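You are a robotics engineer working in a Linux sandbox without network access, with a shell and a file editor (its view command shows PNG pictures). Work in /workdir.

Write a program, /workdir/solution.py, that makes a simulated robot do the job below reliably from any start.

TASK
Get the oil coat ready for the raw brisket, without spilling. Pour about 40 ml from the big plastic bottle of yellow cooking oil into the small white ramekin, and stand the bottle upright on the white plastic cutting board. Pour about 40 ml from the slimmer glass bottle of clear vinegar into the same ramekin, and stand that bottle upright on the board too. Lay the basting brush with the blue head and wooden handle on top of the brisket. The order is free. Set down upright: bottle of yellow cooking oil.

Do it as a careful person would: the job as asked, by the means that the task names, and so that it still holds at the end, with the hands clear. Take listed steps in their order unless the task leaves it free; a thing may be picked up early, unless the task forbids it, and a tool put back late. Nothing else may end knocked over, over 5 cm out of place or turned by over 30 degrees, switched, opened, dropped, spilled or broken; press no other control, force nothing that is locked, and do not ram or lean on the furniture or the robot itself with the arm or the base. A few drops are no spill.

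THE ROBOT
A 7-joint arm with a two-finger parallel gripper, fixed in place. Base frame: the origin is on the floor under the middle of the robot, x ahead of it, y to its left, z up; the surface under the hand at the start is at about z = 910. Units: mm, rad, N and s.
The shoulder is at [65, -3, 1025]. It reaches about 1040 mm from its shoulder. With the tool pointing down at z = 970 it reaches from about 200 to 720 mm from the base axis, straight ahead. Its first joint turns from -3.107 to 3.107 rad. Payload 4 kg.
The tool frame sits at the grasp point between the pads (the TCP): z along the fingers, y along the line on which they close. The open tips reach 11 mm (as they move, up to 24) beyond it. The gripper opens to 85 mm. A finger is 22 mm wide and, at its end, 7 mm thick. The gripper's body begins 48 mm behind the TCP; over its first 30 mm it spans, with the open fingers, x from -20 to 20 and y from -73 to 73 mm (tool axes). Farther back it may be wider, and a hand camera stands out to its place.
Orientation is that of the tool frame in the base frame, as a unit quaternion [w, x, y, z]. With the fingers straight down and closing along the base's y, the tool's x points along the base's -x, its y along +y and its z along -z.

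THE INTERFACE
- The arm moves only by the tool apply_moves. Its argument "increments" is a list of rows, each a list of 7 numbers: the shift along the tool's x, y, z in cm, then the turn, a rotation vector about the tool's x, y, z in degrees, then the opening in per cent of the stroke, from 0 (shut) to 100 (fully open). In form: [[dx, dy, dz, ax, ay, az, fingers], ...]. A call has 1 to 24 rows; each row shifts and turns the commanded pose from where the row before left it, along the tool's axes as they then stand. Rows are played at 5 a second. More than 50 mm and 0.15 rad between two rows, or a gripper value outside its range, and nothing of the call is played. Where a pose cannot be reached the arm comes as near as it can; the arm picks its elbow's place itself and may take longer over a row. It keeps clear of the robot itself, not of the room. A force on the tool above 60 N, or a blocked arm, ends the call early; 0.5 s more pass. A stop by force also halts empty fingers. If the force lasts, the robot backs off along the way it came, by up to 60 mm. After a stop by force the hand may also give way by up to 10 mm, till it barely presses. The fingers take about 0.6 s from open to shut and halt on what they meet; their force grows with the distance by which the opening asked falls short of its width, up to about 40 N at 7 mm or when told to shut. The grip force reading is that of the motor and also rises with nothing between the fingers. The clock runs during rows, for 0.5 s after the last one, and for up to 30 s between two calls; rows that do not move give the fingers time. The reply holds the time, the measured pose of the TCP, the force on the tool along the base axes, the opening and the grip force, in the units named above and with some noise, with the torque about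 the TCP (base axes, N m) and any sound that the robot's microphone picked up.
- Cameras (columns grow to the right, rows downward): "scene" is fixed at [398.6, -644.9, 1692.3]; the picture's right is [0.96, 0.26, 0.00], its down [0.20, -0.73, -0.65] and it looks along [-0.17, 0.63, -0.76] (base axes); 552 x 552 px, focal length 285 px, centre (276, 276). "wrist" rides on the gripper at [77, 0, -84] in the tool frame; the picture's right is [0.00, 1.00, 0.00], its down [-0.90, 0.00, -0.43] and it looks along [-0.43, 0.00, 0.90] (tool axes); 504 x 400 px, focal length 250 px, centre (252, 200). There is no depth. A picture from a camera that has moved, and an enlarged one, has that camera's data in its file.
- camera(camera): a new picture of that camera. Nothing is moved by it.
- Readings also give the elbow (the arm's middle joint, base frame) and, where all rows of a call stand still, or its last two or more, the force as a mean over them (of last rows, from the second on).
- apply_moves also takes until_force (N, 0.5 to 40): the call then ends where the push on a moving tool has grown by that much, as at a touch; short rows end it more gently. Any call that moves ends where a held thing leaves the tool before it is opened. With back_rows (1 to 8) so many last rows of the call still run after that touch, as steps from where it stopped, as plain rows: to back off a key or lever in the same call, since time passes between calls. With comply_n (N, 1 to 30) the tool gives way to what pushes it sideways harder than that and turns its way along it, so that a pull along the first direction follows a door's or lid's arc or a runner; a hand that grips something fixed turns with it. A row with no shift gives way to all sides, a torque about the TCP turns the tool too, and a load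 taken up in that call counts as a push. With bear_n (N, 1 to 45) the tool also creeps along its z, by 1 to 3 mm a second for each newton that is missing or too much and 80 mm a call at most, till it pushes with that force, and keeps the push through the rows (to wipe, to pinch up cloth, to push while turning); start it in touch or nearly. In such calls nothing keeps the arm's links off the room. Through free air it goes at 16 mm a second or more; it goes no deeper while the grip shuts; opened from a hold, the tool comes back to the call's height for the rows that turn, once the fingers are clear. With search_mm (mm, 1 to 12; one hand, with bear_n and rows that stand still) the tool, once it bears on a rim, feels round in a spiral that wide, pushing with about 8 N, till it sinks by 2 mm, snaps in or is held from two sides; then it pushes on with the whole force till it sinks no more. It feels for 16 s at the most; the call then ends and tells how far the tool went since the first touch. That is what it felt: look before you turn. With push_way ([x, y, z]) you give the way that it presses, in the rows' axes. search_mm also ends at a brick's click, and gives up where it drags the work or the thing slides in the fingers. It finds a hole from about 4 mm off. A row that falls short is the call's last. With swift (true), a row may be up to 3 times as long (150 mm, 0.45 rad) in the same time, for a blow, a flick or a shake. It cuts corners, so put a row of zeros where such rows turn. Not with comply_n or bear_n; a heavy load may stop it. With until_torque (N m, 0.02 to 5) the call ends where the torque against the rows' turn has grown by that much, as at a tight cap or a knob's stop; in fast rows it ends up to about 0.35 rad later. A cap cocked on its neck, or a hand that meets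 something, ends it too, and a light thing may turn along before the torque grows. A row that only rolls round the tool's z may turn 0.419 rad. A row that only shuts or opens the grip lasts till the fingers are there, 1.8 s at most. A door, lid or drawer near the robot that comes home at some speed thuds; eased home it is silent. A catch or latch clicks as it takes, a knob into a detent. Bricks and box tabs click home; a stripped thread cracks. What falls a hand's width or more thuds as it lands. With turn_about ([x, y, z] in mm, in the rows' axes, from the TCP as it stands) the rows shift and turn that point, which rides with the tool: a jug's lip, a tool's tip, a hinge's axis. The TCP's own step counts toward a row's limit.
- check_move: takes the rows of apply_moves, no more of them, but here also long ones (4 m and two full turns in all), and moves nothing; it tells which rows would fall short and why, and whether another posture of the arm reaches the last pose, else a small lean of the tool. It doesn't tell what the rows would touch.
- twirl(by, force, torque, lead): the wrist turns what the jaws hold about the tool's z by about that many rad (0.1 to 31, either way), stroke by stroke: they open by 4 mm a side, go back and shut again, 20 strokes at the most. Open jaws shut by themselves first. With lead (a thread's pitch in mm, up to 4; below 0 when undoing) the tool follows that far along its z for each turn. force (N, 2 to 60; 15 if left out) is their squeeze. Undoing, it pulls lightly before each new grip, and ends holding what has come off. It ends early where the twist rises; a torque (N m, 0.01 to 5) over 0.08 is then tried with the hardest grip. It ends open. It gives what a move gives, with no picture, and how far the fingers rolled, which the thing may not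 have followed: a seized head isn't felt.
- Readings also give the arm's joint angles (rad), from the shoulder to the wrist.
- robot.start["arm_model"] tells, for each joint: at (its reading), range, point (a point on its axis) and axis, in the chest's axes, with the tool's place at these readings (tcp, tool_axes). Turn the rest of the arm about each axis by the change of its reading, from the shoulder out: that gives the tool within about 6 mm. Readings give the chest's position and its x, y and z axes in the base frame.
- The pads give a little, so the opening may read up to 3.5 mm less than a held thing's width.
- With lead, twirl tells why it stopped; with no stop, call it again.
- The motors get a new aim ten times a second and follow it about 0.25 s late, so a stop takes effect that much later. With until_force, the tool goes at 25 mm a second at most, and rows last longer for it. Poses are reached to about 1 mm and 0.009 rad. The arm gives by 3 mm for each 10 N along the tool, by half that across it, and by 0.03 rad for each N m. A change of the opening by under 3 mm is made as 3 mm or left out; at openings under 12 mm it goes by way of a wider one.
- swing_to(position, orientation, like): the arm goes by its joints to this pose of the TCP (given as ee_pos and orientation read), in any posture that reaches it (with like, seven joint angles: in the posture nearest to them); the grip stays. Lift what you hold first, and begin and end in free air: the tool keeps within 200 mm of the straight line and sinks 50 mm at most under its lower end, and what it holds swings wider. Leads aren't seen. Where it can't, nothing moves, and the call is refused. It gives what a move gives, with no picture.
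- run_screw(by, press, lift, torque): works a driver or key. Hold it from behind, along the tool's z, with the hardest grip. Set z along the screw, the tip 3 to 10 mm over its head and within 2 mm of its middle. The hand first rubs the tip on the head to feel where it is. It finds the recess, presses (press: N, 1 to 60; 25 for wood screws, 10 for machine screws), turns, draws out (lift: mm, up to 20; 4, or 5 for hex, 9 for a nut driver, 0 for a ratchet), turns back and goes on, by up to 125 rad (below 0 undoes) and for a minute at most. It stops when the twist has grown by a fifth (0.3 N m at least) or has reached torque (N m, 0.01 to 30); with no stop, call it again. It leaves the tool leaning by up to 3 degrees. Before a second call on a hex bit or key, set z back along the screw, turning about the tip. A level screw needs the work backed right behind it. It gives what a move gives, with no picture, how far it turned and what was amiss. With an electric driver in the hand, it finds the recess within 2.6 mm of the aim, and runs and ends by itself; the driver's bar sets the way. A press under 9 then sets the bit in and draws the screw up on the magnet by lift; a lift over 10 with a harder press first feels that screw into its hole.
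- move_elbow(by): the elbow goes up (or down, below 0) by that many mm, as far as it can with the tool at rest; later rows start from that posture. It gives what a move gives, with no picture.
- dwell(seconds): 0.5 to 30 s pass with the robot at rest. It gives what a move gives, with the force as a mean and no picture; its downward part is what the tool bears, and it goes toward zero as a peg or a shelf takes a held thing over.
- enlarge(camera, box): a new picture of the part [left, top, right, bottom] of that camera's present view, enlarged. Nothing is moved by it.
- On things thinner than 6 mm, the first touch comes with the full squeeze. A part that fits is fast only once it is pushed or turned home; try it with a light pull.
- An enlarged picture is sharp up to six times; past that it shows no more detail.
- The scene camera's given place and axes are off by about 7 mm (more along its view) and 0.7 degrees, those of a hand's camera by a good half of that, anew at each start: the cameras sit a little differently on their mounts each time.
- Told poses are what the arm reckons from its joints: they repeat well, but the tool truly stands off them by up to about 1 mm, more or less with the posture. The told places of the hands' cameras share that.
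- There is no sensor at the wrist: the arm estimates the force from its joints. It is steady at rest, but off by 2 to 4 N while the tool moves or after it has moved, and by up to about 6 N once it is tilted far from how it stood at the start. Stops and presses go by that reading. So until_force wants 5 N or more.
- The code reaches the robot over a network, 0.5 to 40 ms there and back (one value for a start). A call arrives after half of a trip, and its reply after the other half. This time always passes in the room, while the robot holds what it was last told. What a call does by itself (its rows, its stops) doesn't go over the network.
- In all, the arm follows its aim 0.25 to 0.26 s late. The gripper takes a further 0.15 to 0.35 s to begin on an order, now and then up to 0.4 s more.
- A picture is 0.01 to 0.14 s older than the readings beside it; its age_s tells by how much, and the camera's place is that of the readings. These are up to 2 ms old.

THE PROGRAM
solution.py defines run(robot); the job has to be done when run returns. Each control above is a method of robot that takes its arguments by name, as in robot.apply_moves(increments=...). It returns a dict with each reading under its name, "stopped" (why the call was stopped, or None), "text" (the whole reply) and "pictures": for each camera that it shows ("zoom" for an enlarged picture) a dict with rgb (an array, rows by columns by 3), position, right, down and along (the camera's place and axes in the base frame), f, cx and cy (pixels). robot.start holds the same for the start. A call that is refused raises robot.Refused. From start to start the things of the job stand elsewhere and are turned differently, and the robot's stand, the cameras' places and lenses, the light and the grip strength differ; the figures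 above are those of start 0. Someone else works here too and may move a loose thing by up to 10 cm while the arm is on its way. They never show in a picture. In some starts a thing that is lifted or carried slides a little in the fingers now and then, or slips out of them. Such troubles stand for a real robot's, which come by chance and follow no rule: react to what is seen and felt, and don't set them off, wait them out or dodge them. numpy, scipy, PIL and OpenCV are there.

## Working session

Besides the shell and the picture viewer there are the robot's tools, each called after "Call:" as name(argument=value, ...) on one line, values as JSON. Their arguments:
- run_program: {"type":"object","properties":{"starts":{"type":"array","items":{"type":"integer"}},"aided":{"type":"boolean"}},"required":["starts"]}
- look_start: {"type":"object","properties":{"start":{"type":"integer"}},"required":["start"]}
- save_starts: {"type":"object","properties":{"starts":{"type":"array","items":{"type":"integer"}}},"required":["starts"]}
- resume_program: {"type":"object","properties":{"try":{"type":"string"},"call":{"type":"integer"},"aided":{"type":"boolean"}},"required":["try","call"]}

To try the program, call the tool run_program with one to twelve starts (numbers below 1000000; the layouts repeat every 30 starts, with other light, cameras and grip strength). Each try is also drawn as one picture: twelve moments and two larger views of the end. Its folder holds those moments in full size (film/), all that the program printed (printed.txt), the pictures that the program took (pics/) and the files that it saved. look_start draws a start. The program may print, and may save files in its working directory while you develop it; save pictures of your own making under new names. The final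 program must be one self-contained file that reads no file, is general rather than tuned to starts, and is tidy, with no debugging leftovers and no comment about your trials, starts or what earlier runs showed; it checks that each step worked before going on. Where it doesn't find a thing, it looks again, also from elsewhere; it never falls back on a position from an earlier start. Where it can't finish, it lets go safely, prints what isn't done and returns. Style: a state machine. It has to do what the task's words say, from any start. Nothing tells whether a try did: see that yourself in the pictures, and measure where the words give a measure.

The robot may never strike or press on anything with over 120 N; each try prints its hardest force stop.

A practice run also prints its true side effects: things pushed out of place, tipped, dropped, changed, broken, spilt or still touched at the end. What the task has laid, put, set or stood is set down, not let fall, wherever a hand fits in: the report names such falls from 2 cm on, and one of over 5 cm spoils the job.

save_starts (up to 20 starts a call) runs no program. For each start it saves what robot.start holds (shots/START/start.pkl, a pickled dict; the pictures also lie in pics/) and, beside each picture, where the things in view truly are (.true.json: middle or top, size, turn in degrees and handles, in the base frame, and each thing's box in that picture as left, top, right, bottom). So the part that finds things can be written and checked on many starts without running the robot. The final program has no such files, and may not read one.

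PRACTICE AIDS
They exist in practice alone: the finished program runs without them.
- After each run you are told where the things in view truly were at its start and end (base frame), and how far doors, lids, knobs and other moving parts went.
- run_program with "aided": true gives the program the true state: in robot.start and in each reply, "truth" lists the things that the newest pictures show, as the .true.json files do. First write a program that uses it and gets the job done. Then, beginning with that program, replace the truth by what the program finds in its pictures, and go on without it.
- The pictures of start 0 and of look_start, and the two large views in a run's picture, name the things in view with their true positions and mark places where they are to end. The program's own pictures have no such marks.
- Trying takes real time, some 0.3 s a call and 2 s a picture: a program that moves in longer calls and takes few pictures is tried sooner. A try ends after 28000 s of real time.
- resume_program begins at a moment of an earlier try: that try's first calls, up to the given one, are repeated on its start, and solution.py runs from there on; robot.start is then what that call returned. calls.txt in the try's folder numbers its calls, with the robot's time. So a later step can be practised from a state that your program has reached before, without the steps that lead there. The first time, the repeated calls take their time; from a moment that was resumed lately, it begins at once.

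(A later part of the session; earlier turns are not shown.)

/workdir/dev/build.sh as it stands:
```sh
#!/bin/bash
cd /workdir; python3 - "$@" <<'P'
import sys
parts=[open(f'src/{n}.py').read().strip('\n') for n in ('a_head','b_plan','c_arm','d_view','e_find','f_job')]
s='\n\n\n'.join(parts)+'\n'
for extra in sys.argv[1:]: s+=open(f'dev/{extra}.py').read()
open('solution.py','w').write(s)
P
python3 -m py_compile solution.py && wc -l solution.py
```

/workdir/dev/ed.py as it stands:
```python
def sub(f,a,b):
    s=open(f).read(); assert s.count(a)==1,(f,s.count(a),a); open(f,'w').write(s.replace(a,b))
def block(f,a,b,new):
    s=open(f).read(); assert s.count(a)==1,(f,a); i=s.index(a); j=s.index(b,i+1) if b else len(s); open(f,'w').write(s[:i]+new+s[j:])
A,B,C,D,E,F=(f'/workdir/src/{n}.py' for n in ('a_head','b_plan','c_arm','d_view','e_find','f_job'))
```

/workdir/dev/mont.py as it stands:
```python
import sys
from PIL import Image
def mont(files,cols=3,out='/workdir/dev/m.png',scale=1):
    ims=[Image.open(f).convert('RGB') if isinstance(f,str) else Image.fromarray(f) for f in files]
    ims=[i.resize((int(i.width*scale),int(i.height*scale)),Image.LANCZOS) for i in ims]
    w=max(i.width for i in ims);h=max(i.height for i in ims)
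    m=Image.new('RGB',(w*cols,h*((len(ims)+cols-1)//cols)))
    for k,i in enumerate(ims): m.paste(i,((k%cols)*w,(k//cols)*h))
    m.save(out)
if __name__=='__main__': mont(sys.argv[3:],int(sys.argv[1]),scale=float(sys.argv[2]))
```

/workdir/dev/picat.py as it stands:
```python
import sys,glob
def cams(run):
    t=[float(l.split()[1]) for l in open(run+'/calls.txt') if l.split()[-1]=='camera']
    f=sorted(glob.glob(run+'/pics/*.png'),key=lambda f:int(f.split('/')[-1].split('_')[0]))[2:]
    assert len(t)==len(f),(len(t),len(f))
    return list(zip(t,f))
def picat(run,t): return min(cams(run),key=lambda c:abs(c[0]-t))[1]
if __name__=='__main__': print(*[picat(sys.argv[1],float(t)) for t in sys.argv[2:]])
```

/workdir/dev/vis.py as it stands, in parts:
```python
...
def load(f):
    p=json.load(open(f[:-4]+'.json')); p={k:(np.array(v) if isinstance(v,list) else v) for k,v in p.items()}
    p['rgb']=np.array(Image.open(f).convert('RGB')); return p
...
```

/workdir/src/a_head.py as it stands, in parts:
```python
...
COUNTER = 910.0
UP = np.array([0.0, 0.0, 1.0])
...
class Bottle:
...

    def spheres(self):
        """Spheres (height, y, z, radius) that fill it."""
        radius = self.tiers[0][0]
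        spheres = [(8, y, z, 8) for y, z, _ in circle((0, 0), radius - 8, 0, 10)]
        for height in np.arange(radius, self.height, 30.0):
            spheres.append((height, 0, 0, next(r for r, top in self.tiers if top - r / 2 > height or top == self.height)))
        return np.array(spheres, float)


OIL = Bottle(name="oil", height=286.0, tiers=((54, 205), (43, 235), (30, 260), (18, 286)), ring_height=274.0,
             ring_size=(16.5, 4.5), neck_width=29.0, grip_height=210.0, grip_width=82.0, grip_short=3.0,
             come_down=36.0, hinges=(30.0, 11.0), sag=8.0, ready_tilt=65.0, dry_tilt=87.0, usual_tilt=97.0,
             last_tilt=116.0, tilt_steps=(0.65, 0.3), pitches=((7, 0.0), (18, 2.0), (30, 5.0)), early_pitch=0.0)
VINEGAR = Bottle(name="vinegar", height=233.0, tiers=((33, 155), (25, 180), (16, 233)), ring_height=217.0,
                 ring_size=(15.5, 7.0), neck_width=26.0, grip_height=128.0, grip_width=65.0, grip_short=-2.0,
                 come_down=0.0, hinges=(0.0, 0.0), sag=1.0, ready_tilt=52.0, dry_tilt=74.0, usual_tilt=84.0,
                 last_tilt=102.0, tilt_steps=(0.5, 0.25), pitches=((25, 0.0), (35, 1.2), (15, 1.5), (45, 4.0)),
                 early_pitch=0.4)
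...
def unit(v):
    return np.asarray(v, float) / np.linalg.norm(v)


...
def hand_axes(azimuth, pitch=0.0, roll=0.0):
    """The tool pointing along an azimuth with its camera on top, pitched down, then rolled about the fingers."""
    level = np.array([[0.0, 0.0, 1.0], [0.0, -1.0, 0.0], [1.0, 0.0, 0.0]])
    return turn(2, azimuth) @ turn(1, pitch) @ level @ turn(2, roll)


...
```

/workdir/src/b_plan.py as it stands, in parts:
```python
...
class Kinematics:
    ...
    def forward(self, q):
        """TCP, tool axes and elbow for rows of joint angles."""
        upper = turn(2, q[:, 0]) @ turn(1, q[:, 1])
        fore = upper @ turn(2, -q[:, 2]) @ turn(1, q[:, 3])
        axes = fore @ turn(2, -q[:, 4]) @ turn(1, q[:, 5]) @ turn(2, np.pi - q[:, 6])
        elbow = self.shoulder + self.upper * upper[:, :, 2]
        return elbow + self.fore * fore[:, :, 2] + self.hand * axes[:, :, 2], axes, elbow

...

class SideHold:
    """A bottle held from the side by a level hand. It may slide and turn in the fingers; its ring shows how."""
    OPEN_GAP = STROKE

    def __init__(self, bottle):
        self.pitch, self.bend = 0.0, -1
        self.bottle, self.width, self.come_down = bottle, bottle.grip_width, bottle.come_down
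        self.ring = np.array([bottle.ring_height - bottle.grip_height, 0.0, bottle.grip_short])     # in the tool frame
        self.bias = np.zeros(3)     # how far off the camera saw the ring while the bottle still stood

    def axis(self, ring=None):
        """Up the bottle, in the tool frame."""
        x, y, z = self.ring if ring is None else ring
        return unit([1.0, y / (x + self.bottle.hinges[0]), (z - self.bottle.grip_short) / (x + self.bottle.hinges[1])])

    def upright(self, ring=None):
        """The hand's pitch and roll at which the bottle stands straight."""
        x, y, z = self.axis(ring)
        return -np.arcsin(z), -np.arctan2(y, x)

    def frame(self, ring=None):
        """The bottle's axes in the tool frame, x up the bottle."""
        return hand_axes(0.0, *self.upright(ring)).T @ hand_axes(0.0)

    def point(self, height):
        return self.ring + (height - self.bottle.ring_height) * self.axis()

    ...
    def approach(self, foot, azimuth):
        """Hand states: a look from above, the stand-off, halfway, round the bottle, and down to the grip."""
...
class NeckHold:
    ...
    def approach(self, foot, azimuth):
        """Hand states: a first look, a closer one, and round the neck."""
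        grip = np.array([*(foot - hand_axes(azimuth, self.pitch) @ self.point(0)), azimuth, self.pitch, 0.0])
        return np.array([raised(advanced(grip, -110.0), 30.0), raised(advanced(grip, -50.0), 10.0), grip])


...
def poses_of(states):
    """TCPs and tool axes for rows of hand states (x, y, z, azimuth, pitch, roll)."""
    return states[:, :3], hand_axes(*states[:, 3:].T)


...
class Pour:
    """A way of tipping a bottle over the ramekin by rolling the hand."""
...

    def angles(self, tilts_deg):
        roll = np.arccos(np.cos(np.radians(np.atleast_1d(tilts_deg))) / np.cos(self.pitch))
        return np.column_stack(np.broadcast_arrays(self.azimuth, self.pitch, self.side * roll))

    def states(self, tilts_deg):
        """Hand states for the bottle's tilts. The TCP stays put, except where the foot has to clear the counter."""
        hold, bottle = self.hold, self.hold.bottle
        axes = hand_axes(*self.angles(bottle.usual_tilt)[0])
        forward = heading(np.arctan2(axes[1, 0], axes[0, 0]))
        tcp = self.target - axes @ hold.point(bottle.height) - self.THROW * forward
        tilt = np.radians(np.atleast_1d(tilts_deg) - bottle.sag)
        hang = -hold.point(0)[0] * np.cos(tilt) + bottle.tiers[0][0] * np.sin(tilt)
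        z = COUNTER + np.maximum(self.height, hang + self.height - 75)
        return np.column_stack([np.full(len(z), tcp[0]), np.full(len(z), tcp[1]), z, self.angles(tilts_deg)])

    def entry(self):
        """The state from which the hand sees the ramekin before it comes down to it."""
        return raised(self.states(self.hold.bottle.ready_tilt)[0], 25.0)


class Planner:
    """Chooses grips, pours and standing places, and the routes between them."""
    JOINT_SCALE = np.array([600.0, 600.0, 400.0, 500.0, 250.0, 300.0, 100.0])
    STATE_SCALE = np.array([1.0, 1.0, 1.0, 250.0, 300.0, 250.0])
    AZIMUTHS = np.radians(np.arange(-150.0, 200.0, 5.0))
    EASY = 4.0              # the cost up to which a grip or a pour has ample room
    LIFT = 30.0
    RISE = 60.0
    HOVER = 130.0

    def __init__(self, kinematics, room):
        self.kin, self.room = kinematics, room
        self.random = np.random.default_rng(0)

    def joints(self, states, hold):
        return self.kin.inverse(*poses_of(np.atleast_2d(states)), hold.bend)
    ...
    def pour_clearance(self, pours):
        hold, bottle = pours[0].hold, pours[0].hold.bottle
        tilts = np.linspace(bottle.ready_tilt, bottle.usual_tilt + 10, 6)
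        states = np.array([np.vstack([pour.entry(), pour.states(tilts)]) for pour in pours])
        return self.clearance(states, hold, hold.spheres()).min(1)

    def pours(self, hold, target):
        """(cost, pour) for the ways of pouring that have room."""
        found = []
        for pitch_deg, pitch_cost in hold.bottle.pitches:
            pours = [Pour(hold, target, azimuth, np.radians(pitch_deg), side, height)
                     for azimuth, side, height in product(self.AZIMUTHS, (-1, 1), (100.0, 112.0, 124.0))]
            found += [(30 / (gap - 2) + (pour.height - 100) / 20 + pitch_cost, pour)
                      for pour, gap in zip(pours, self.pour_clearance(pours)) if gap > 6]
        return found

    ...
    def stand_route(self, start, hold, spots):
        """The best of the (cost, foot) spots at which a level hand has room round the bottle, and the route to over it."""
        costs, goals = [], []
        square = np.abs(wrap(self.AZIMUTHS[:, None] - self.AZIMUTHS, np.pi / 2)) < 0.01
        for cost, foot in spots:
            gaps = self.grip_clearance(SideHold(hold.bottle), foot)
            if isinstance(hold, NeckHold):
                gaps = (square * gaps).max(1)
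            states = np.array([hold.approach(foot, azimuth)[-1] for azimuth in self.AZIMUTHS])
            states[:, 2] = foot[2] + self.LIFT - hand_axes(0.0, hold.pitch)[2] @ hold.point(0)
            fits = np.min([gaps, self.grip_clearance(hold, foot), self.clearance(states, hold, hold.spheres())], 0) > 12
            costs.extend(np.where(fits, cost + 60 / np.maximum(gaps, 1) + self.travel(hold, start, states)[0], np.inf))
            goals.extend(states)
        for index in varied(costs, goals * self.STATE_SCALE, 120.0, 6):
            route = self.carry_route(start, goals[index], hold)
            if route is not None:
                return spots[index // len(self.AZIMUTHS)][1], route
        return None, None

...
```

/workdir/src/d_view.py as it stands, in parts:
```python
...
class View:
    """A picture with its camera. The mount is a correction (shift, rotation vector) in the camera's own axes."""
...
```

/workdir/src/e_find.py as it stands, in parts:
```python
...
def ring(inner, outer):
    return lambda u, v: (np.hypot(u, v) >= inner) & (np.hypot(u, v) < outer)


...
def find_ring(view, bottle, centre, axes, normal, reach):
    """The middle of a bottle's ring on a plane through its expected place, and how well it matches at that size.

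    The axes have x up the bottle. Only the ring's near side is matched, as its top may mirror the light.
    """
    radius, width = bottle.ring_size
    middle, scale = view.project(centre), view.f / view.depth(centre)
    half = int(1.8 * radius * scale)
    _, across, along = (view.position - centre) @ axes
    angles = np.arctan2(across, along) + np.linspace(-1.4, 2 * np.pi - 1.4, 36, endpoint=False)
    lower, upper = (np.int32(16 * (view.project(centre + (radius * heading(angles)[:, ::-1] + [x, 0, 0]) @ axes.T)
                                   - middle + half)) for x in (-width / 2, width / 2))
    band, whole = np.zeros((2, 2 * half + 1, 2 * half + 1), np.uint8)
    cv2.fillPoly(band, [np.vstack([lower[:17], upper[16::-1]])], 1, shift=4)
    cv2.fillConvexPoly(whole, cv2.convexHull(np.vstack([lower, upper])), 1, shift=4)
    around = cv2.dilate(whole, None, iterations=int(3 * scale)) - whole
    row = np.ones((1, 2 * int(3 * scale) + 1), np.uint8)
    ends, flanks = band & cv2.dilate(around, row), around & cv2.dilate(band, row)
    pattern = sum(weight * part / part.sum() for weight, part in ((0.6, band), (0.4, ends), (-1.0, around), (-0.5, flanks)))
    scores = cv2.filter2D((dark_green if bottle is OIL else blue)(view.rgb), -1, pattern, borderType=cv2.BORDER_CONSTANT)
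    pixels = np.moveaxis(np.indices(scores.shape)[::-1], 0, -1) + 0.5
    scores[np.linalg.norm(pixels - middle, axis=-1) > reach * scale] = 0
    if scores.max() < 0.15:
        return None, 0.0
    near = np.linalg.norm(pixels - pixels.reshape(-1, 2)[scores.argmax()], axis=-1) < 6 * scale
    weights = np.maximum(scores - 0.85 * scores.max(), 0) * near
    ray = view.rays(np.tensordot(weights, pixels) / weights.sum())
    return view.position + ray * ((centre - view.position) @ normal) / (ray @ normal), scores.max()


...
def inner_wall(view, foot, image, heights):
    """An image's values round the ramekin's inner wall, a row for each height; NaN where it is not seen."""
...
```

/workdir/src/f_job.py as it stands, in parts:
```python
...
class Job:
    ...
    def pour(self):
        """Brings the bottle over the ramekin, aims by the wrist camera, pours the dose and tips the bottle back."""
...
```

```bash
cd /workdir; cat > dev/e5.py <<'E'
import sys; sys.path.insert(0,'dev')
from ed import *
sub(E,'''    pattern = sum(weight * part / part.sum() for weight, part in ((0.6, band), (0.4, ends), (-1.0, around), (-0.5, flanks)))
''','''    pattern = sum(weight * part / (part.sum() + 1e-6)
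                  for weight, part in ((0.6, band), (0.4, ends), (-1.0, around), (-0.5, flanks)))
''')
sub(B,'''    def spheres(self):
        """Spheres round the hand and the bottle, wherever it may yet sag."""
        spheres = self.bottle.spheres()
        spheres[:, :3] = self.point(0) + spheres[:, :3] @ self.frame().T
        sag = np.outer(np.minimum(spheres[:, 0], 0), [0, max(0.02, np.radians(self.bottle.sag) - abs(self.axis()[1])), 0, 0])
''','''    def sag(self):
        """How much further it may yet hang back."""
        return max(0.02, np.radians(self.bottle.sag) - abs(self.axis()[1]))

    def spheres(self):
        """Spheres round the hand and the bottle, wherever it may yet sag."""
        spheres = self.bottle.spheres()
        spheres[:, :3] = self.point(0) + spheres[:, :3] @ self.frame().T
        sag = np.outer(np.minimum(spheres[:, 0], 0), [0, self.sag(), 0, 0])
''')
sub(B,'''    def point(self, height):
        return self.RING +''','''    def upright(self):
        return self.pitch, 0.0

    def point(self, height):
        return self.RING +''')
sub(B,'''        grip = np.array([*(foot - hand_axes(azimuth, self.pitch) @ self.point(0)), azimuth, self.pitch, 0.0])
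''','''        grip = standing(self, foot, azimuth)
''')
sub(B,'''class SideHold:
''','''def standing(hold, foot, azimuth):
    """The hand state in which the held bottle stands straight with its foot at a place."""
    angles = azimuth, *hold.upright()
    return np.array([*(foot - hand_axes(*angles) @ hold.point(0)), *angles])


class SideHold:
''')
block(B,'''    def angles(self, tilts_deg):''','''class Planner:''','''    def angles(self, tilts_deg):
        """The hand's azimuth, pitch and roll for the bottle's tilts. It pitches late, as the liquid runs forward."""
        bottle, (x, y, z) = self.hold.bottle, self.hold.axis()
        pitch = self.pitch * np.interp(tilts_deg, (bottle.ready_tilt, bottle.dry_tilt), (bottle.early_pitch, 1.0))
        roll = np.arccos((np.cos(np.radians(tilts_deg)) + z * np.sin(pitch)) / (np.hypot(x, y) * np.cos(pitch)))
        return np.column_stack(np.broadcast_arrays(self.azimuth, pitch, self.side * roll - np.arctan2(y, x)))

    def states(self, tilts_deg):
        """Hand states for the bottle's tilts. The TCP stays put, except to keep the foot and the wrist off the counter."""
        hold, bottle = self.hold, self.hold.bottle
        angles = self.angles(np.r_[bottle.usual_tilt, tilts_deg])
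        axes = hand_axes(*angles.T)
        x, y, _ = self.target - axes[0] @ hold.point(bottle.height) - self.THROW * unit(axes[0] @ hold.axis())
        hang = (bottle.tiers[0][0] + bottle.grip_height * hold.sag()) * np.sin(np.radians(tilts_deg)) - axes[1:, 2] @ hold.point(0)
        z = COUNTER + self.height + np.maximum(hang - 75, 200 * (np.sin(self.pitch) - np.sin(angles[1:, 1])))
        return np.column_stack([np.full(len(z), x), np.full(len(z), y), z, angles[1:]])

    def way_in(self, beyond=()):
        """Hand states from a little above the ready tilt down to the dry tilt, and on to any tilts beyond it."""
        bottle = self.hold.bottle
        states = self.states(np.r_[bottle.ready_tilt, np.linspace(bottle.ready_tilt, bottle.dry_tilt, 4), beyond])
        states[0, 2] += 25.0
        return states

    def entry(self):
        return self.way_in()[0]


''')
sub(B,'''        hold, bottle = pours[0].hold, pours[0].hold.bottle
        tilts = np.linspace(bottle.ready_tilt, bottle.usual_tilt + 10, 6)
        states = np.array([np.vstack([pour.entry(), pour.states(tilts)]) for pour in pours])
''','''        hold = pours[0].hold
        states = np.array([pour.way_in(hold.bottle.usual_tilt + np.array([-4, 2, 8])) for pour in pours])
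''')
sub(B,'''    def pours(self, hold, target):
        """(cost, pour) for the ways of pouring that have room."""
''','''    def pours(self, hold, target, sides=(-1, 1)):
        """(cost, pour) for the ways of pouring that have room. A bottle that has slid is kept more level."""
''')
sub(B,'product(self.AZIMUTHS, (-1, 1), (100.0, 112.0, 124.0))]','product(self.AZIMUTHS, sides, (100.0, 112.0, 124.0))]\n            pitch_cost += self.slides[hold.bottle] * pitch_deg / 15')
sub(B,'''        self.random = np.random.default_rng(0)
''','''        self.random = np.random.default_rng(0)
        self.slides = Counter()
''')
sub(B,'''            states = np.array([hold.approach(foot, azimuth)[-1] for azimuth in self.AZIMUTHS])
            states[:, 2] = foot[2] + self.LIFT - hand_axes(0.0, hold.pitch)[2] @ hold.point(0)
''','''            states = np.array([standing(hold, foot + self.LIFT * UP, azimuth) for azimuth in self.AZIMUTHS])
''')
sub(B,'''        self.pitch, self.bend = 0.0, -1
        self.bottle, self.width, self.come_down = bottle, bottle.grip_width, bottle.come_down
''','''        self.bottle, self.width, self.come_down, self.bend = bottle, bottle.grip_width, bottle.come_down, -1
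''')
E
python3 dev/e5.py; dev/build.sh; python3 dev/t32.py runs/026_start8 runs/025_start19 runs/025_start2 2>&1 | cut -c1-150; cat dev/lay.py dev/vis.py
```

```text
1717 solution.py
/workdir/dev/t32.py:22: RuntimeWarning: invalid value encountered in arccos
  print('   %5.1f %-5s'%(d['t'],d['state']),hold.ring,'upright',np.degrees(hold.upright()),'mid err',hold.point(b.height/2)+m0-mid,'tilt %.1f true %s'
runs/026_start8
  oil bias [-1.6  2.9  4. ] true off [-0.  -0.  -2.5]
   192.8 grasp [60.6  0.   3. ] upright [-0. -0.] mid err [0. 0. 0.] tilt 0.1 true 0 cpu 0.54
   194.2 grasp [61.1  0.1  3.7] upright [-0.6 -0. ] mid err [ 0.1  0.4 -0.4] tilt 0.5 true 0 cpu 0.52
   204.4 pour  [ 54.2 -15.8  -5. ] upright [ 6.8 10.7] mid err [ 4.4 -3.2 11.6] tilt 53.7 true 54 cpu 0.43
   209.5 pour  [ 49.7 -17.7   4.2] upright [-1.1 12.5] mid err [ 0.4 -0.9  2.3] tilt 75.8 true 77 cpu 0.44
   222.8 stand [ 46.6 -10.4   5.8] upright [-2.8  7.7] mid err [-1.1 -1.3 -1.3] tilt 8.0 true 8 cpu 0.43
  oil bias [-1.4  4.4  8.1] true off [-0.  -0.2  1. ]
   323.2 grasp [61.  0.  3.] upright [-0. -0.] mid err [0. 0. 0.] tilt nan true 1 cpu 0.51
   324.6 grasp [61.4  0.2  5.4] upright [-1.9 -0.2] mid err [-0.1 -0.1 -1.9] tilt 1.9 true 1 cpu 0.41
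   337.0 pour  [ 55.1 -13.8 -21.9] upright [20.4  9.2] mid err [10.1 -3.1  3.5] tilt 54.9 true 55 cpu 0.45
   342.1 pour  [ 50.  -15.4 -15.1] upright [16.2 10.9] mid err [ 3.1 -1.   0.7] tilt 75.8 true 77 cpu 0.38
   357.6 stand [48.9 -7.9 -1.9] upright [4.6 5.7] mid err [ 0.9 -0.7 -1.6] tilt 7.3 true 6 cpu 0.33
runs/025_start19
  oil bias [5.8 2.1 2.2] true off [ 0.   2.9 -4.8]
   122.5 grasp [58.3  0.   3. ] upright [-0. -0.] mid err [ 0.  0. -0.] tilt 0.3 true 0 cpu 0.29
   123.8 grasp [58.4  0.2  4.4] upright [-1.2 -0.2] mid err [-0.7 -1.1 -1.1] tilt 0.9 true 0 cpu 0.30
   132.6 pour  [58.1 -1.5  0.6] upright [2. 1.] mid err [-4.  -2.7  3.6] tilt 63.8 true 63 cpu 0.36
   137.6 pour  [56.1 -2.5  4.4] upright [-1.2  1.7] mid err [-6.3 -3.2 -0.5] tilt 86.9 true 87 cpu 0.41
   146.0 pour  [55.4 -2.5  6.4] upright [-2.9  1.7] mid err [-6.6 -2.9 -2.2] tilt 92.6 true 92 cpu 0.30
   160.3 pour  [55.4 -2.6  5.9] upright [-2.5  1.7] mid err [-7.1 -2.2 -2.1] tilt 92.5 true 92 cpu 0.29
   168.7 pour  [55.7 -3.   5.9] upright [-2.5  2. ] mid err [-6.6 -2.3 -1.8] tilt 92.7 true 93 cpu 0.47
   180.7 stand [56.3 -3.2  3.7] upright [-0.6  2.1] mid err [-0.3 -0.7 -1.4] tilt 1.9 true 2 cpu 0.46
  vinegar bias [ 6.6  6.  27.1] true off [ 0.   2.6 -7.1]
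   205.2 grasp [90.9  0.  -2. ] upright [-0. -0.] mid err [0. 0. 0.] tilt 0.3 true 0 cpu 0.45
   206.6 grasp [95.1  0.8 10.9] upright [-7.7 -0.5] mid err [ 5.8 -0.3  0.2] tilt 7.7 true 0 cpu 0.35
   211.3 pour  [96.6 -2.4 24.2] upright [-15.2   1.4] mid err [ 4.4 -1.9  0.7] tilt 59.8 true 52 cpu 0.40
   218.2 stand [96.3 -2.9 17.8] upright [-11.6   1.7] mid err [ 8.2 -0.4 -0.2] tilt 11.6 true 0 cpu 0.40
  vinegar bias [ 5.8  4.9 26.8] true off [-0.   2.5 -8. ]
   411.6 grasp [90.6  0.  -2. ] upright [-0. -0.] mid err [0. 0. 0.] tilt 0.2 true 1 cpu 0.45
   413.0 grasp [96.4  0.9 16.7] upright [-11.   -0.5] mid err [ 8.1 -0.  -0.7] tilt 11.0 true 1 cpu 0.35
   418.3 pour  [96.7  0.4 23.7] upright [-14.9  -0.2] mid err [ 4.7 -2.2  0.3] tilt 60.7 true 52 cpu 0.32
   426.7 stand [96.9 -0.7 20.3] upright [-13.    0.4] mid err [ 9.  -0.8 -0.6] tilt 12.9 true 1 cpu 0.37
runs/025_start2
  oil bias [-2.3  0.4  6.5] true off [ 0.  -0.7  0.9]
   124.0 grasp [61.2  0.   3. ] upright [-0. -0.] mid err [0. 0. 0.] tilt 0.2 true 0 cpu 0.47
   125.3 grasp [61.9  0.4  4.5] upright [-1.2 -0.3] mid err [ 0.7 -0.2 -1.2] tilt 1.4 true 0 cpu 0.40
   130.9 pour  [58.7 -7.4  3.8] upright [-0.7  4.8] mid err [ 3.  -1.5 -1.6] tilt 60.1 true 60 cpu 0.35
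   136.0 pour  [58.7 -8.2  3.6] upright [-0.5  5.3] mid err [ 2.7 -1.3 -0.5] tilt 82.7 true 83 cpu 0.31
   144.2 pour  [58.6 -8.1  3.8] upright [-0.7  5.2] mid err [ 2.6 -1.2 -1.6] tilt 87.2 true 88 cpu 0.41
   153.8 pour  [59.3 -8.1  2.7] upright [0.2 5.2] mid err [ 3.1 -1.9  0. ] tilt 82.4 true 83 cpu 0.42
   165.2 stand [50.1 -7.6  0.7] upright [2.2 5.4] mid err [ 0.7 -1.7 -1.7] tilt 5.6 true 6 cpu 0.46
  oil bias [-0.8  0.1  5.2] true off [ 0.  -0.4 -2.1]
   267.3 grasp [64.  0.  3.] upright [-0. -0.] mid err [ 0.  0. -0.] tilt 0.3 true 0 cpu 0.41
   269.4 grasp [55.3  1.   5.1] upright [-1.8 -0.7] mid err [ 0.1  0.2 -3.2] tilt 1.9 true 1 cpu 0.42
  oil bias [-0.8  1.3  5.4] true off [ 0.  -0.8 -1.7]
   368.6 grasp [63.6  0.   3. ] upright [-0. -0.] mid err [0. 0. 0.] tilt 0.0 true 0 cpu 0.40
   369.9 grasp [63.6  0.3  5.2] upright [-1.7 -0.2] mid err [-0.2 -0.6 -1.6] tilt 1.7 true 0 cpu 0.38
   380.2 pour  [ 59.6 -10.4   3. ] upright [0.  6.6] mid err [ 2.  -1.8 -0.8] tilt 58.1 true 58 cpu 0.36
   385.2 pour  [ 59.7 -11.7   3. ] upright [0.  7.4] mid err [ 3.4 -2.5 -1.1] tilt 80.5 true 81 cpu 0.38
   396.5 pour  [ 59.7 -11.5   2.7] upright [0.2 7.3] mid err [ 2.7 -2.3 -0.9] tilt 75.6 true 76 cpu 0.30
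   408.8 stand [50.4 -5.2 -2.7] upright [5.3 3.7] mid err [ 2.  -0.7  0.2] tilt 6.1 true 5 cpu 0.32
exec(open('/workdir/dev/vis.py').read())
st=pickle.load(open('/workdir/shots/0/start.pkl','rb')); kin=Kinematics(st)
class R: start=st
def setup(s,mapped=True):
    T=truth_of(s); j=Job(R); H,Rk,o=kitchen(list(T.values()))
    j.room.set_clutter(np.load(f'dev/H{s}.npy') if mapped and os.path.exists(f'dev/H{s}.npy') else H)
    j.board=np.r_[T['meat board']['top'][:2],np.radians(T['meat board']['yaw'])]
    j.place_ramekin(np.r_[T['rub bowl']['centre'][:2],910.])
    for b in (OIL,VINEGAR): j.place_bottle(b,np.r_[T[NM[b.name]]['centre'][:2],910.])
    j.faces=np.radians(T[NM['oil']]['yaw']); tb=T.get(NM['brush'])
    j.brush=np.r_[tb['centre'][:2],np.radians(tb['yaw'])] if tb else np.r_[Rk@[550,300]+o,j.board[2]]
    j.brisket=(np.r_[Rk@[541,-225]+o,j.board[2]-np.radians(111)],955.); j.mapped=True
    return j,Rk,o
def draw(j,s,k=0.42):
    H=j.room.heights; im=cv2.applyColorMap(u8(H*0.7),cv2.COLORMAP_JET)[...,::-1].copy(); im[H<=0]=40
    im=cv2.resize(im,None,fx=10*k,fy=10*k,interpolation=cv2.INTER_NEAREST)
    P=lambda p:tuple(np.int32((np.array(p[:2])-Room.CORNER[:2]+5)[::-1]*k).tolist())
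    for b,c in ((OIL,(255,255,0)),(VINEGAR,(0,255,255))): cv2.circle(im,P(j.feet[b]),int(b.tiers[0][0]*k),c,2)
    for a in range(4): cv2.line(im,P(j.feet[OIL]),P(j.feet[OIL]+90*heading(j.faces+a*np.pi/2)),(255,255,0),1)
    cv2.circle(im,P(j.ramekin),int(44*k),(255,255,255),2); cv2.circle(im,P(kin.shoulder),int(52*k),(255,0,0),2); cv2.circle(im,P(Room.MAST[0]),int(32*k),(255,0,255),2)
    cv2.polylines(im,[np.int32([P(p) for p in board_shape(*j.board,0)[:24]])],True,(200,200,200),1)
    cv2.line(im,P(j.brush[:2]-103*heading(j.brush[2])[:2]),P(j.brush[:2]+103*heading(j.brush[2])[:2]),(80,80,255),2)
    im=np.ascontiguousarray(im[::-1,::-1][40:520]); cv2.putText(im,str(s),(5,25),0,0.8,(255,255,255),2); return im
if __name__=='__main__' and sys.argv[0].endswith('lay.py'):
    mont([draw(setup(int(s))[0],s) for s in sys.argv[1:]],2,scale=1)
import sys,pickle,json,time,glob,os
from PIL import Image
for f in ('src/a_head.py','src/b_plan.py','src/c_arm.py','src/d_view.py','src/e_find.py','src/f_job.py','dev/truth.py'):
    if os.path.exists('/workdir/'+f): exec(compile(open('/workdir/'+f).read(),f,'exec'))
sys.path.insert(0,'/workdir/dev'); from mont import mont
np.set_printoptions(precision=2,suppress=True,linewidth=200)
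def load(f):
    p=json.load(open(f[:-4]+'.json')); p={k:(np.array(v) if isinstance(v,list) else v) for k,v in p.items()}
    p['rgb']=np.array(Image.open(f).convert('RGB')); return p
def truth_of(s): return {t['name']:t for t in json.load(open(f'/workdir/shots/{s%30}/pics/000_scene.true.json'))['things']}
def u8(x): return np.clip(np.nan_to_num(x),0,255).astype(np.uint8)
DBG={}
RUNS={int(r.split('start')[1]):r for r in sorted(glob.glob('/workdir/runs/01[67]_start*'))}; RUNS=dict(sorted(RUNS.items()))
def survey_pics(s): return [load(f) for f in sorted(glob.glob(RUNS[s]+'/pics/*wrist.png'))[1:17]]
NM={'oil':'bottle of cooking oil','vinegar':'bottle of vinegar','ramekin':'rub bowl','brush':'basting brush','brisket':'raw beef brisket','board':'meat board'}
```

```bash
cd /workdir; python3 dev/mont.py 3 0.8 $(python3 dev/picat.py runs/025_start19 205.2 211.3) $(python3 dev/picat.py runs/026_start8 204.4 209.5 323.2 337)
```

```text
(no output)
```

View /workdir/dev/m.png

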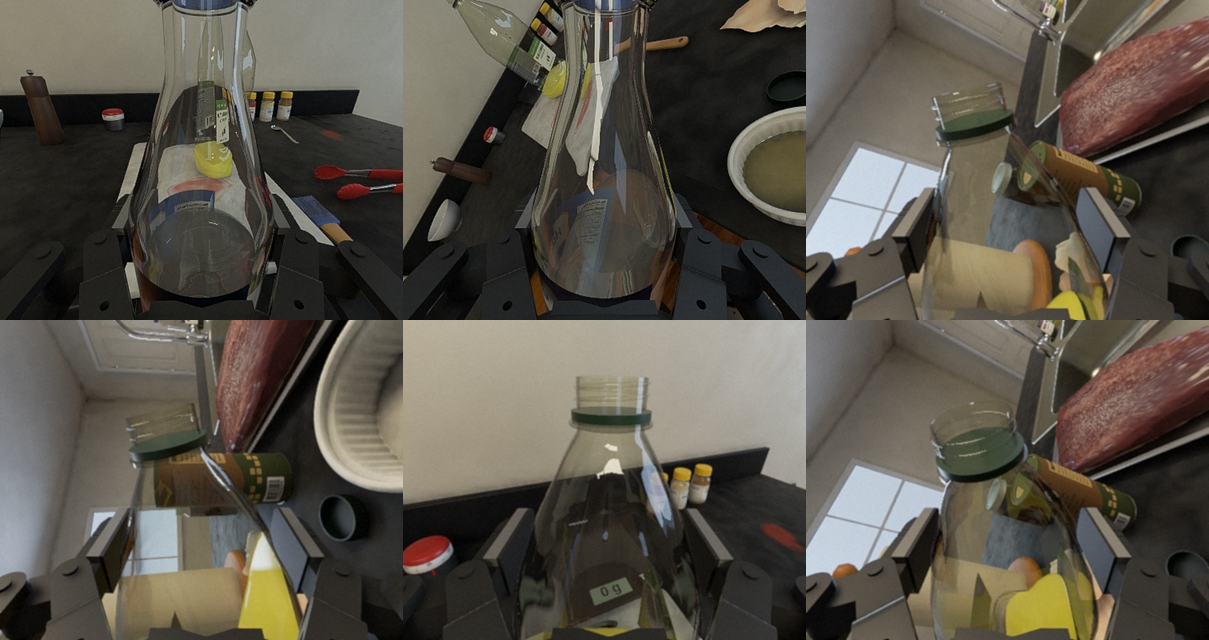

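```bash
cd /workdir; python3 - <<'E'
import sys; sys.path.insert(0,'dev')
from ed import *
sub(A,'ring_size=(16.5, 4.5)','ring_size=(15.5, 4.5)')
sub(A,'grip_height=128.0','grip_height=132.0')
E
python3 dev/t32.py runs/026_start8 runs/025_start2 runs/026_start5 runs/026_start13 runs/026_start22 2>&1 | grep -A3 "oil bias" | cut -c1-150
cat > dev/t33.py <<'E'
exec(open('/workdir/dev/vis.py').read())
fs=[json.load(open(f))['f'] for f in glob.glob('/workdir/shots/*/pics/000_wrist.json')]; print(min(fs),max(fs))
tg=np.array([500.,0,910])
for b,ps in ((OIL,(7,18,30)),(VINEGAR,(15,25,35,45))):
  for p in ps:
    for h in (100,124):
      out=[]
      for piv,lean in ((0,0),(0,10),(5,0),(10,0),(10,10),(15,0),(15,10),(20,10),(-8,0)):
        hold=SideHold(b); x=hold.ring[0]-lean*0.8; hold.ring=np.array([x,-np.tan(np.radians(lean))*(x+b.hinges[0]),b.grip_short-np.tan(np.radians(piv))*(x+b.hinges[1])])
        pour=Pour(hold,tg,0.,np.radians(p),1,h); tcp,ax=poses_of(pour.states([b.usual_tilt])); tcp,ax=tcp[0],ax[0]
        pic=dict(rgb=np.zeros((400,504,3)),f=max(fs),cx=252,cy=200,position=tcp+ax@[77,0,-84],right=ax@[0,1,0],down=ax@unit([-.9,0,-.43]),along=ax@unit([-.43,0,.9]))
        v=View(pic); w=inner_wall(v,tg,np.ones((400,504),np.float32),np.array([7.3,16.6,26.]))
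        out.append('%d/%d:%s'%(piv,lean,np.isfinite(w).sum(1).tolist()))
      print(b.name,p,h,*out)
E
python3 dev/t33.py
```

```text
  oil bias [-0.6  2.8  0.4] true off [-0.  -0.  -2.5]
   192.8 grasp [60.6  0.   3. ] upright [-0. -0.] mid err [0. 0. 0.] tilt 0.1 true 0 cpu 0.45
   194.2 grasp [60.9  0.1  2.9] upright [ 0.1 -0.1] mid err [-0.1  0.4  0.3] tilt 0.2 true 0 cpu 0.41
   204.4 pour  [ 55.3 -14.7  -7.2] upright [8.7 9.8] mid err [ 5.7 -4.1 13.4] tilt 54.5 true 54 cpu 0.41
--
  oil bias [-0.5  4.3  4.7] true off [-0.  -0.2  1. ]
   323.2 grasp [61.  0.  3.] upright [-0. -0.] mid err [0. 0. 0.] tilt nan true 1 cpu 0.37
   324.6 grasp [61.5  0.1  3.7] upright [-0.6 -0.1] mid err [ 0.1 -0.1 -0.6] tilt 0.6 true 1 cpu 0.28
   337.0 pour  [ 54.4 -13.2 -20.4] upright [19.5  8.9] mid err [ 8.7 -3.1  3. ] tilt 55.1 true 55 cpu 0.35
--
  oil bias [-1.1  0.6  3.2] true off [ 0.  -0.7  0.9]
   124.0 grasp [61.2  0.   3. ] upright [-0. -0.] mid err [0. 0. 0.] tilt 0.2 true 0 cpu 0.28
   125.3 grasp [61.2  0.6  4.5] upright [-1.2 -0.4] mid err [ 0.  -0.2 -1.1] tilt 1.4 true 0 cpu 0.28
   130.9 pour  [58.2 -7.4  3.5] upright [-0.4  4.8] mid err [ 2.5 -1.5 -1.3] tilt 60.1 true 60 cpu 0.28
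--
  oil bias [-0.1  0.5  2.2] true off [ 0.  -0.4 -2.1]
   267.3 grasp [64.  0.  3.] upright [-0. -0.] mid err [ 0.  0. -0.] tilt 0.3 true 0 cpu 0.30
   269.4 grasp [55.8  0.7  3.8] upright [-0.7 -0.5] mid err [ 0.5  0.3 -1.9] tilt 0.8 true 1 cpu 0.29
  oil bias [0.4 1.4 1.6] true off [ 0.  -0.8 -1.7]
   368.6 grasp [63.6  0.   3. ] upright [-0. -0.] mid err [0. 0. 0.] tilt 0.0 true 0 cpu 0.30
   369.9 grasp [63.3  0.2  4.4] upright [-1.1 -0.1] mid err [-0.6 -0.6 -1. ] tilt 1.1 true 0 cpu 0.31
   380.2 pour  [ 60.1 -10.1   1.3] upright [1.4 6.4] mid err [ 2.4 -2.   0.6] tilt 58.1 true 58 cpu 0.30
--
  oil bias [-0.9  1.3 -1.7] true off [ 0.   0.2 -1. ]
    86.0 grasp [63.1  0.   3. ] upright [-0. -0.] mid err [0. 0. 0.] tilt 0.3 true 0 cpu 0.28
    87.4 grasp [62.3 -0.7  3.3] upright [-0.2  0.5] mid err [-1.   1.  -0.8] tilt 0.8 true 0 cpu 0.29
    93.5 pour  [ 55.2  -9.5 -17.2] upright [16.9  6.3] mid err [ 3.7 -2.9  0.2] tilt 57.9 true 56 cpu 0.34
--
  oil bias [-1.6 -0.1  1.4] true off [ 0.   0.2 -1.3]
   215.8 grasp [62.5  0.   3. ] upright [-0. -0.] mid err [0. 0. 0.] tilt 0.0 true 0 cpu 0.29
   217.2 grasp [62.9  0.1  3.7] upright [-0.5 -0. ] mid err [-0.1  0.4 -1. ] tilt 0.5 true 0 cpu 0.31
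   226.5 pour  [61.9 -1.   0.7] upright [1.8 0.6] mid err [-0.2 -1.   0.9] tilt 63.7 true 64 cpu 0.30
--
  oil bias [-3.   0.2  1.2] true off [ 0.  -0.3 -2. ]
    92.8 grasp [63.5  0.   3. ] upright [-0. -0.] mid err [ 0.  0. -0.] tilt 0.0 true 0 cpu 0.30
    94.2 grasp [63.5  0.3  3.4] upright [-0.3 -0.2] mid err [-0.3 -1.2  0.3] tilt 0.4 true 0 cpu 0.27
   100.3 pour  [64.2 -0.2  3.5] upright [-0.4  0.1] mid err [ 0.9 -0.6  0. ] tilt 64.1 true 64 cpu 0.27
--
  oil bias [-2.1  0.9 -0.8] true off [-0.   0.4 -2.7]
   126.4 grasp [60.4  0.   3. ] upright [-0. -0.] mid err [ 0.  0. -0.] tilt nan true 0 cpu 0.31
   127.8 grasp [60.6 -0.1  3.4] upright [-0.3  0.1] mid err [ 0.5  0.8 -0. ] tilt 0.3 true 0 cpu 0.34
   137.6 pour  [61.2 -1.8  1.6] upright [1.1 1.1] mid err [0.8 1.5 1.5] tilt 63.5 true 65 cpu 0.33
249.5 249.5
oil 7 100 0/0:[58, 65, 72] 0/10:[43, 55, 65] 5/0:[60, 67, 73] 10/0:[61, 68, 73] 10/10:[49, 58, 68] 15/0:[49, 60, 70] 15/10:[52, 61, 69] 20/10:[42, 55, 67] -8/0:[56, 65, 73]
oil 7 124 0/0:[59, 69, 73] 0/10:[50, 57, 65] 5/0:[45, 57, 67] 10/0:[17, 43, 55] 10/10:[31, 45, 57] 15/0:[0, 20, 42] 15/10:[17, 33, 47] 20/10:[0, 19, 35] -8/0:[63, 69, 75]
oil 18 100 0/0:[70, 74, 79] 0/10:[60, 68, 76] 5/0:[70, 74, 78] 10/0:[70, 74, 78] 10/10:[59, 67, 74] 15/0:[65, 73, 79] 15/10:[61, 68, 73] 20/10:[59, 68, 74] -8/0:[71, 77, 81]
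oil 18 124 0/0:[73, 77, 79] 0/10:[63, 69, 74] 5/0:[72, 75, 78] 10/0:[59, 66, 73] 10/10:[59, 64, 70] 15/0:[46, 53, 62] 15/10:[48, 57, 67] 20/10:[35, 45, 54] -8/0:[77, 80, 84]
oil 30 100 0/0:[81, 84, 86] 0/10:[75, 80, 86] 5/0:[79, 82, 85] 10/0:[79, 82, 84] 10/10:[70, 76, 82] 15/0:[80, 83, 85] 15/10:[70, 76, 80] 20/10:[69, 74, 80] -8/0:[85, 87, 89]
oil 30 124 0/0:[82, 85, 87] 0/10:[75, 79, 83] 5/0:[80, 82, 84] 10/0:[78, 80, 82] 10/10:[68, 73, 77] 15/0:[68, 73, 77] 15/10:[65, 70, 74] 20/10:[61, 67, 72] -8/0:[90, 91, 92]
vinegar 15 100 0/0:[52, 55, 56] 0/10:[45, 50, 54] 5/0:[50, 52, 53] 10/0:[48, 50, 51] 10/10:[42, 46, 49] 15/0:[30, 39, 45] 15/10:[37, 45, 48] 20/10:[22, 31, 40] -8/0:[57, 60, 62]
vinegar 15 124 0/0:[60, 61, 62] 0/10:[50, 53, 56] 5/0:[46, 55, 58] 10/0:[0, 34, 45] 10/10:[30, 40, 47] 15/0:[0, 0, 13] 15/10:[8, 23, 33] 20/10:[0, 0, 15] -8/0:[66, 68, 69]
vinegar 25 100 0/0:[58, 59, 60] 0/10:[54, 57, 60] 5/0:[55, 55, 56] 10/0:[52, 52, 52] 10/10:[47, 51, 53] 15/0:[48, 48, 49] 15/10:[44, 48, 50] 20/10:[41, 44, 48] -8/0:[66, 68, 68]
vinegar 25 124 0/0:[66, 66, 66] 0/10:[58, 60, 62] 5/0:[61, 61, 61] 10/0:[56, 56, 56] 10/10:[50, 51, 53] 15/0:[43, 47, 50] 15/10:[43, 47, 49] 20/10:[26, 32, 39] -8/0:[77, 77, 76]
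vinegar 35 100 0/0:[64, 63, 63] 0/10:[61, 63, 65] 5/0:[58, 58, 58] 10/0:[53, 54, 54] 10/10:[53, 55, 57] 15/0:[50, 50, 49] 15/10:[49, 51, 53] 20/10:[45, 47, 49] -8/0:[74, 74, 72]
vinegar 35 124 0/0:[71, 70, 69] 0/10:[66, 68, 68] 5/0:[64, 64, 62] 10/0:[58, 58, 57] 10/10:[55, 56, 57] 15/0:[52, 53, 52] 15/10:[49, 51, 51] 20/10:[43, 45, 45] -8/0:[88, 85, 83]
vinegar 45 100 0/0:[67, 65, 64] 0/10:[69, 70, 70] 5/0:[61, 60, 59] 10/0:[56, 55, 54] 10/10:[58, 60, 61] 15/0:[53, 52, 50] 15/10:[54, 56, 56] 20/10:[50, 52, 53] -8/0:[82, 79, 75]
vinegar 45 124 0/0:[76, 74, 71] 0/10:[74, 75, 73] 5/0:[67, 65, 64] 10/0:[60, 59, 58] 10/10:[61, 61, 61] 15/0:[55, 54, 52] 15/10:[54, 55, 55] 20/10:[47, 49, 49] -8/0:[132, 108, 93]
```

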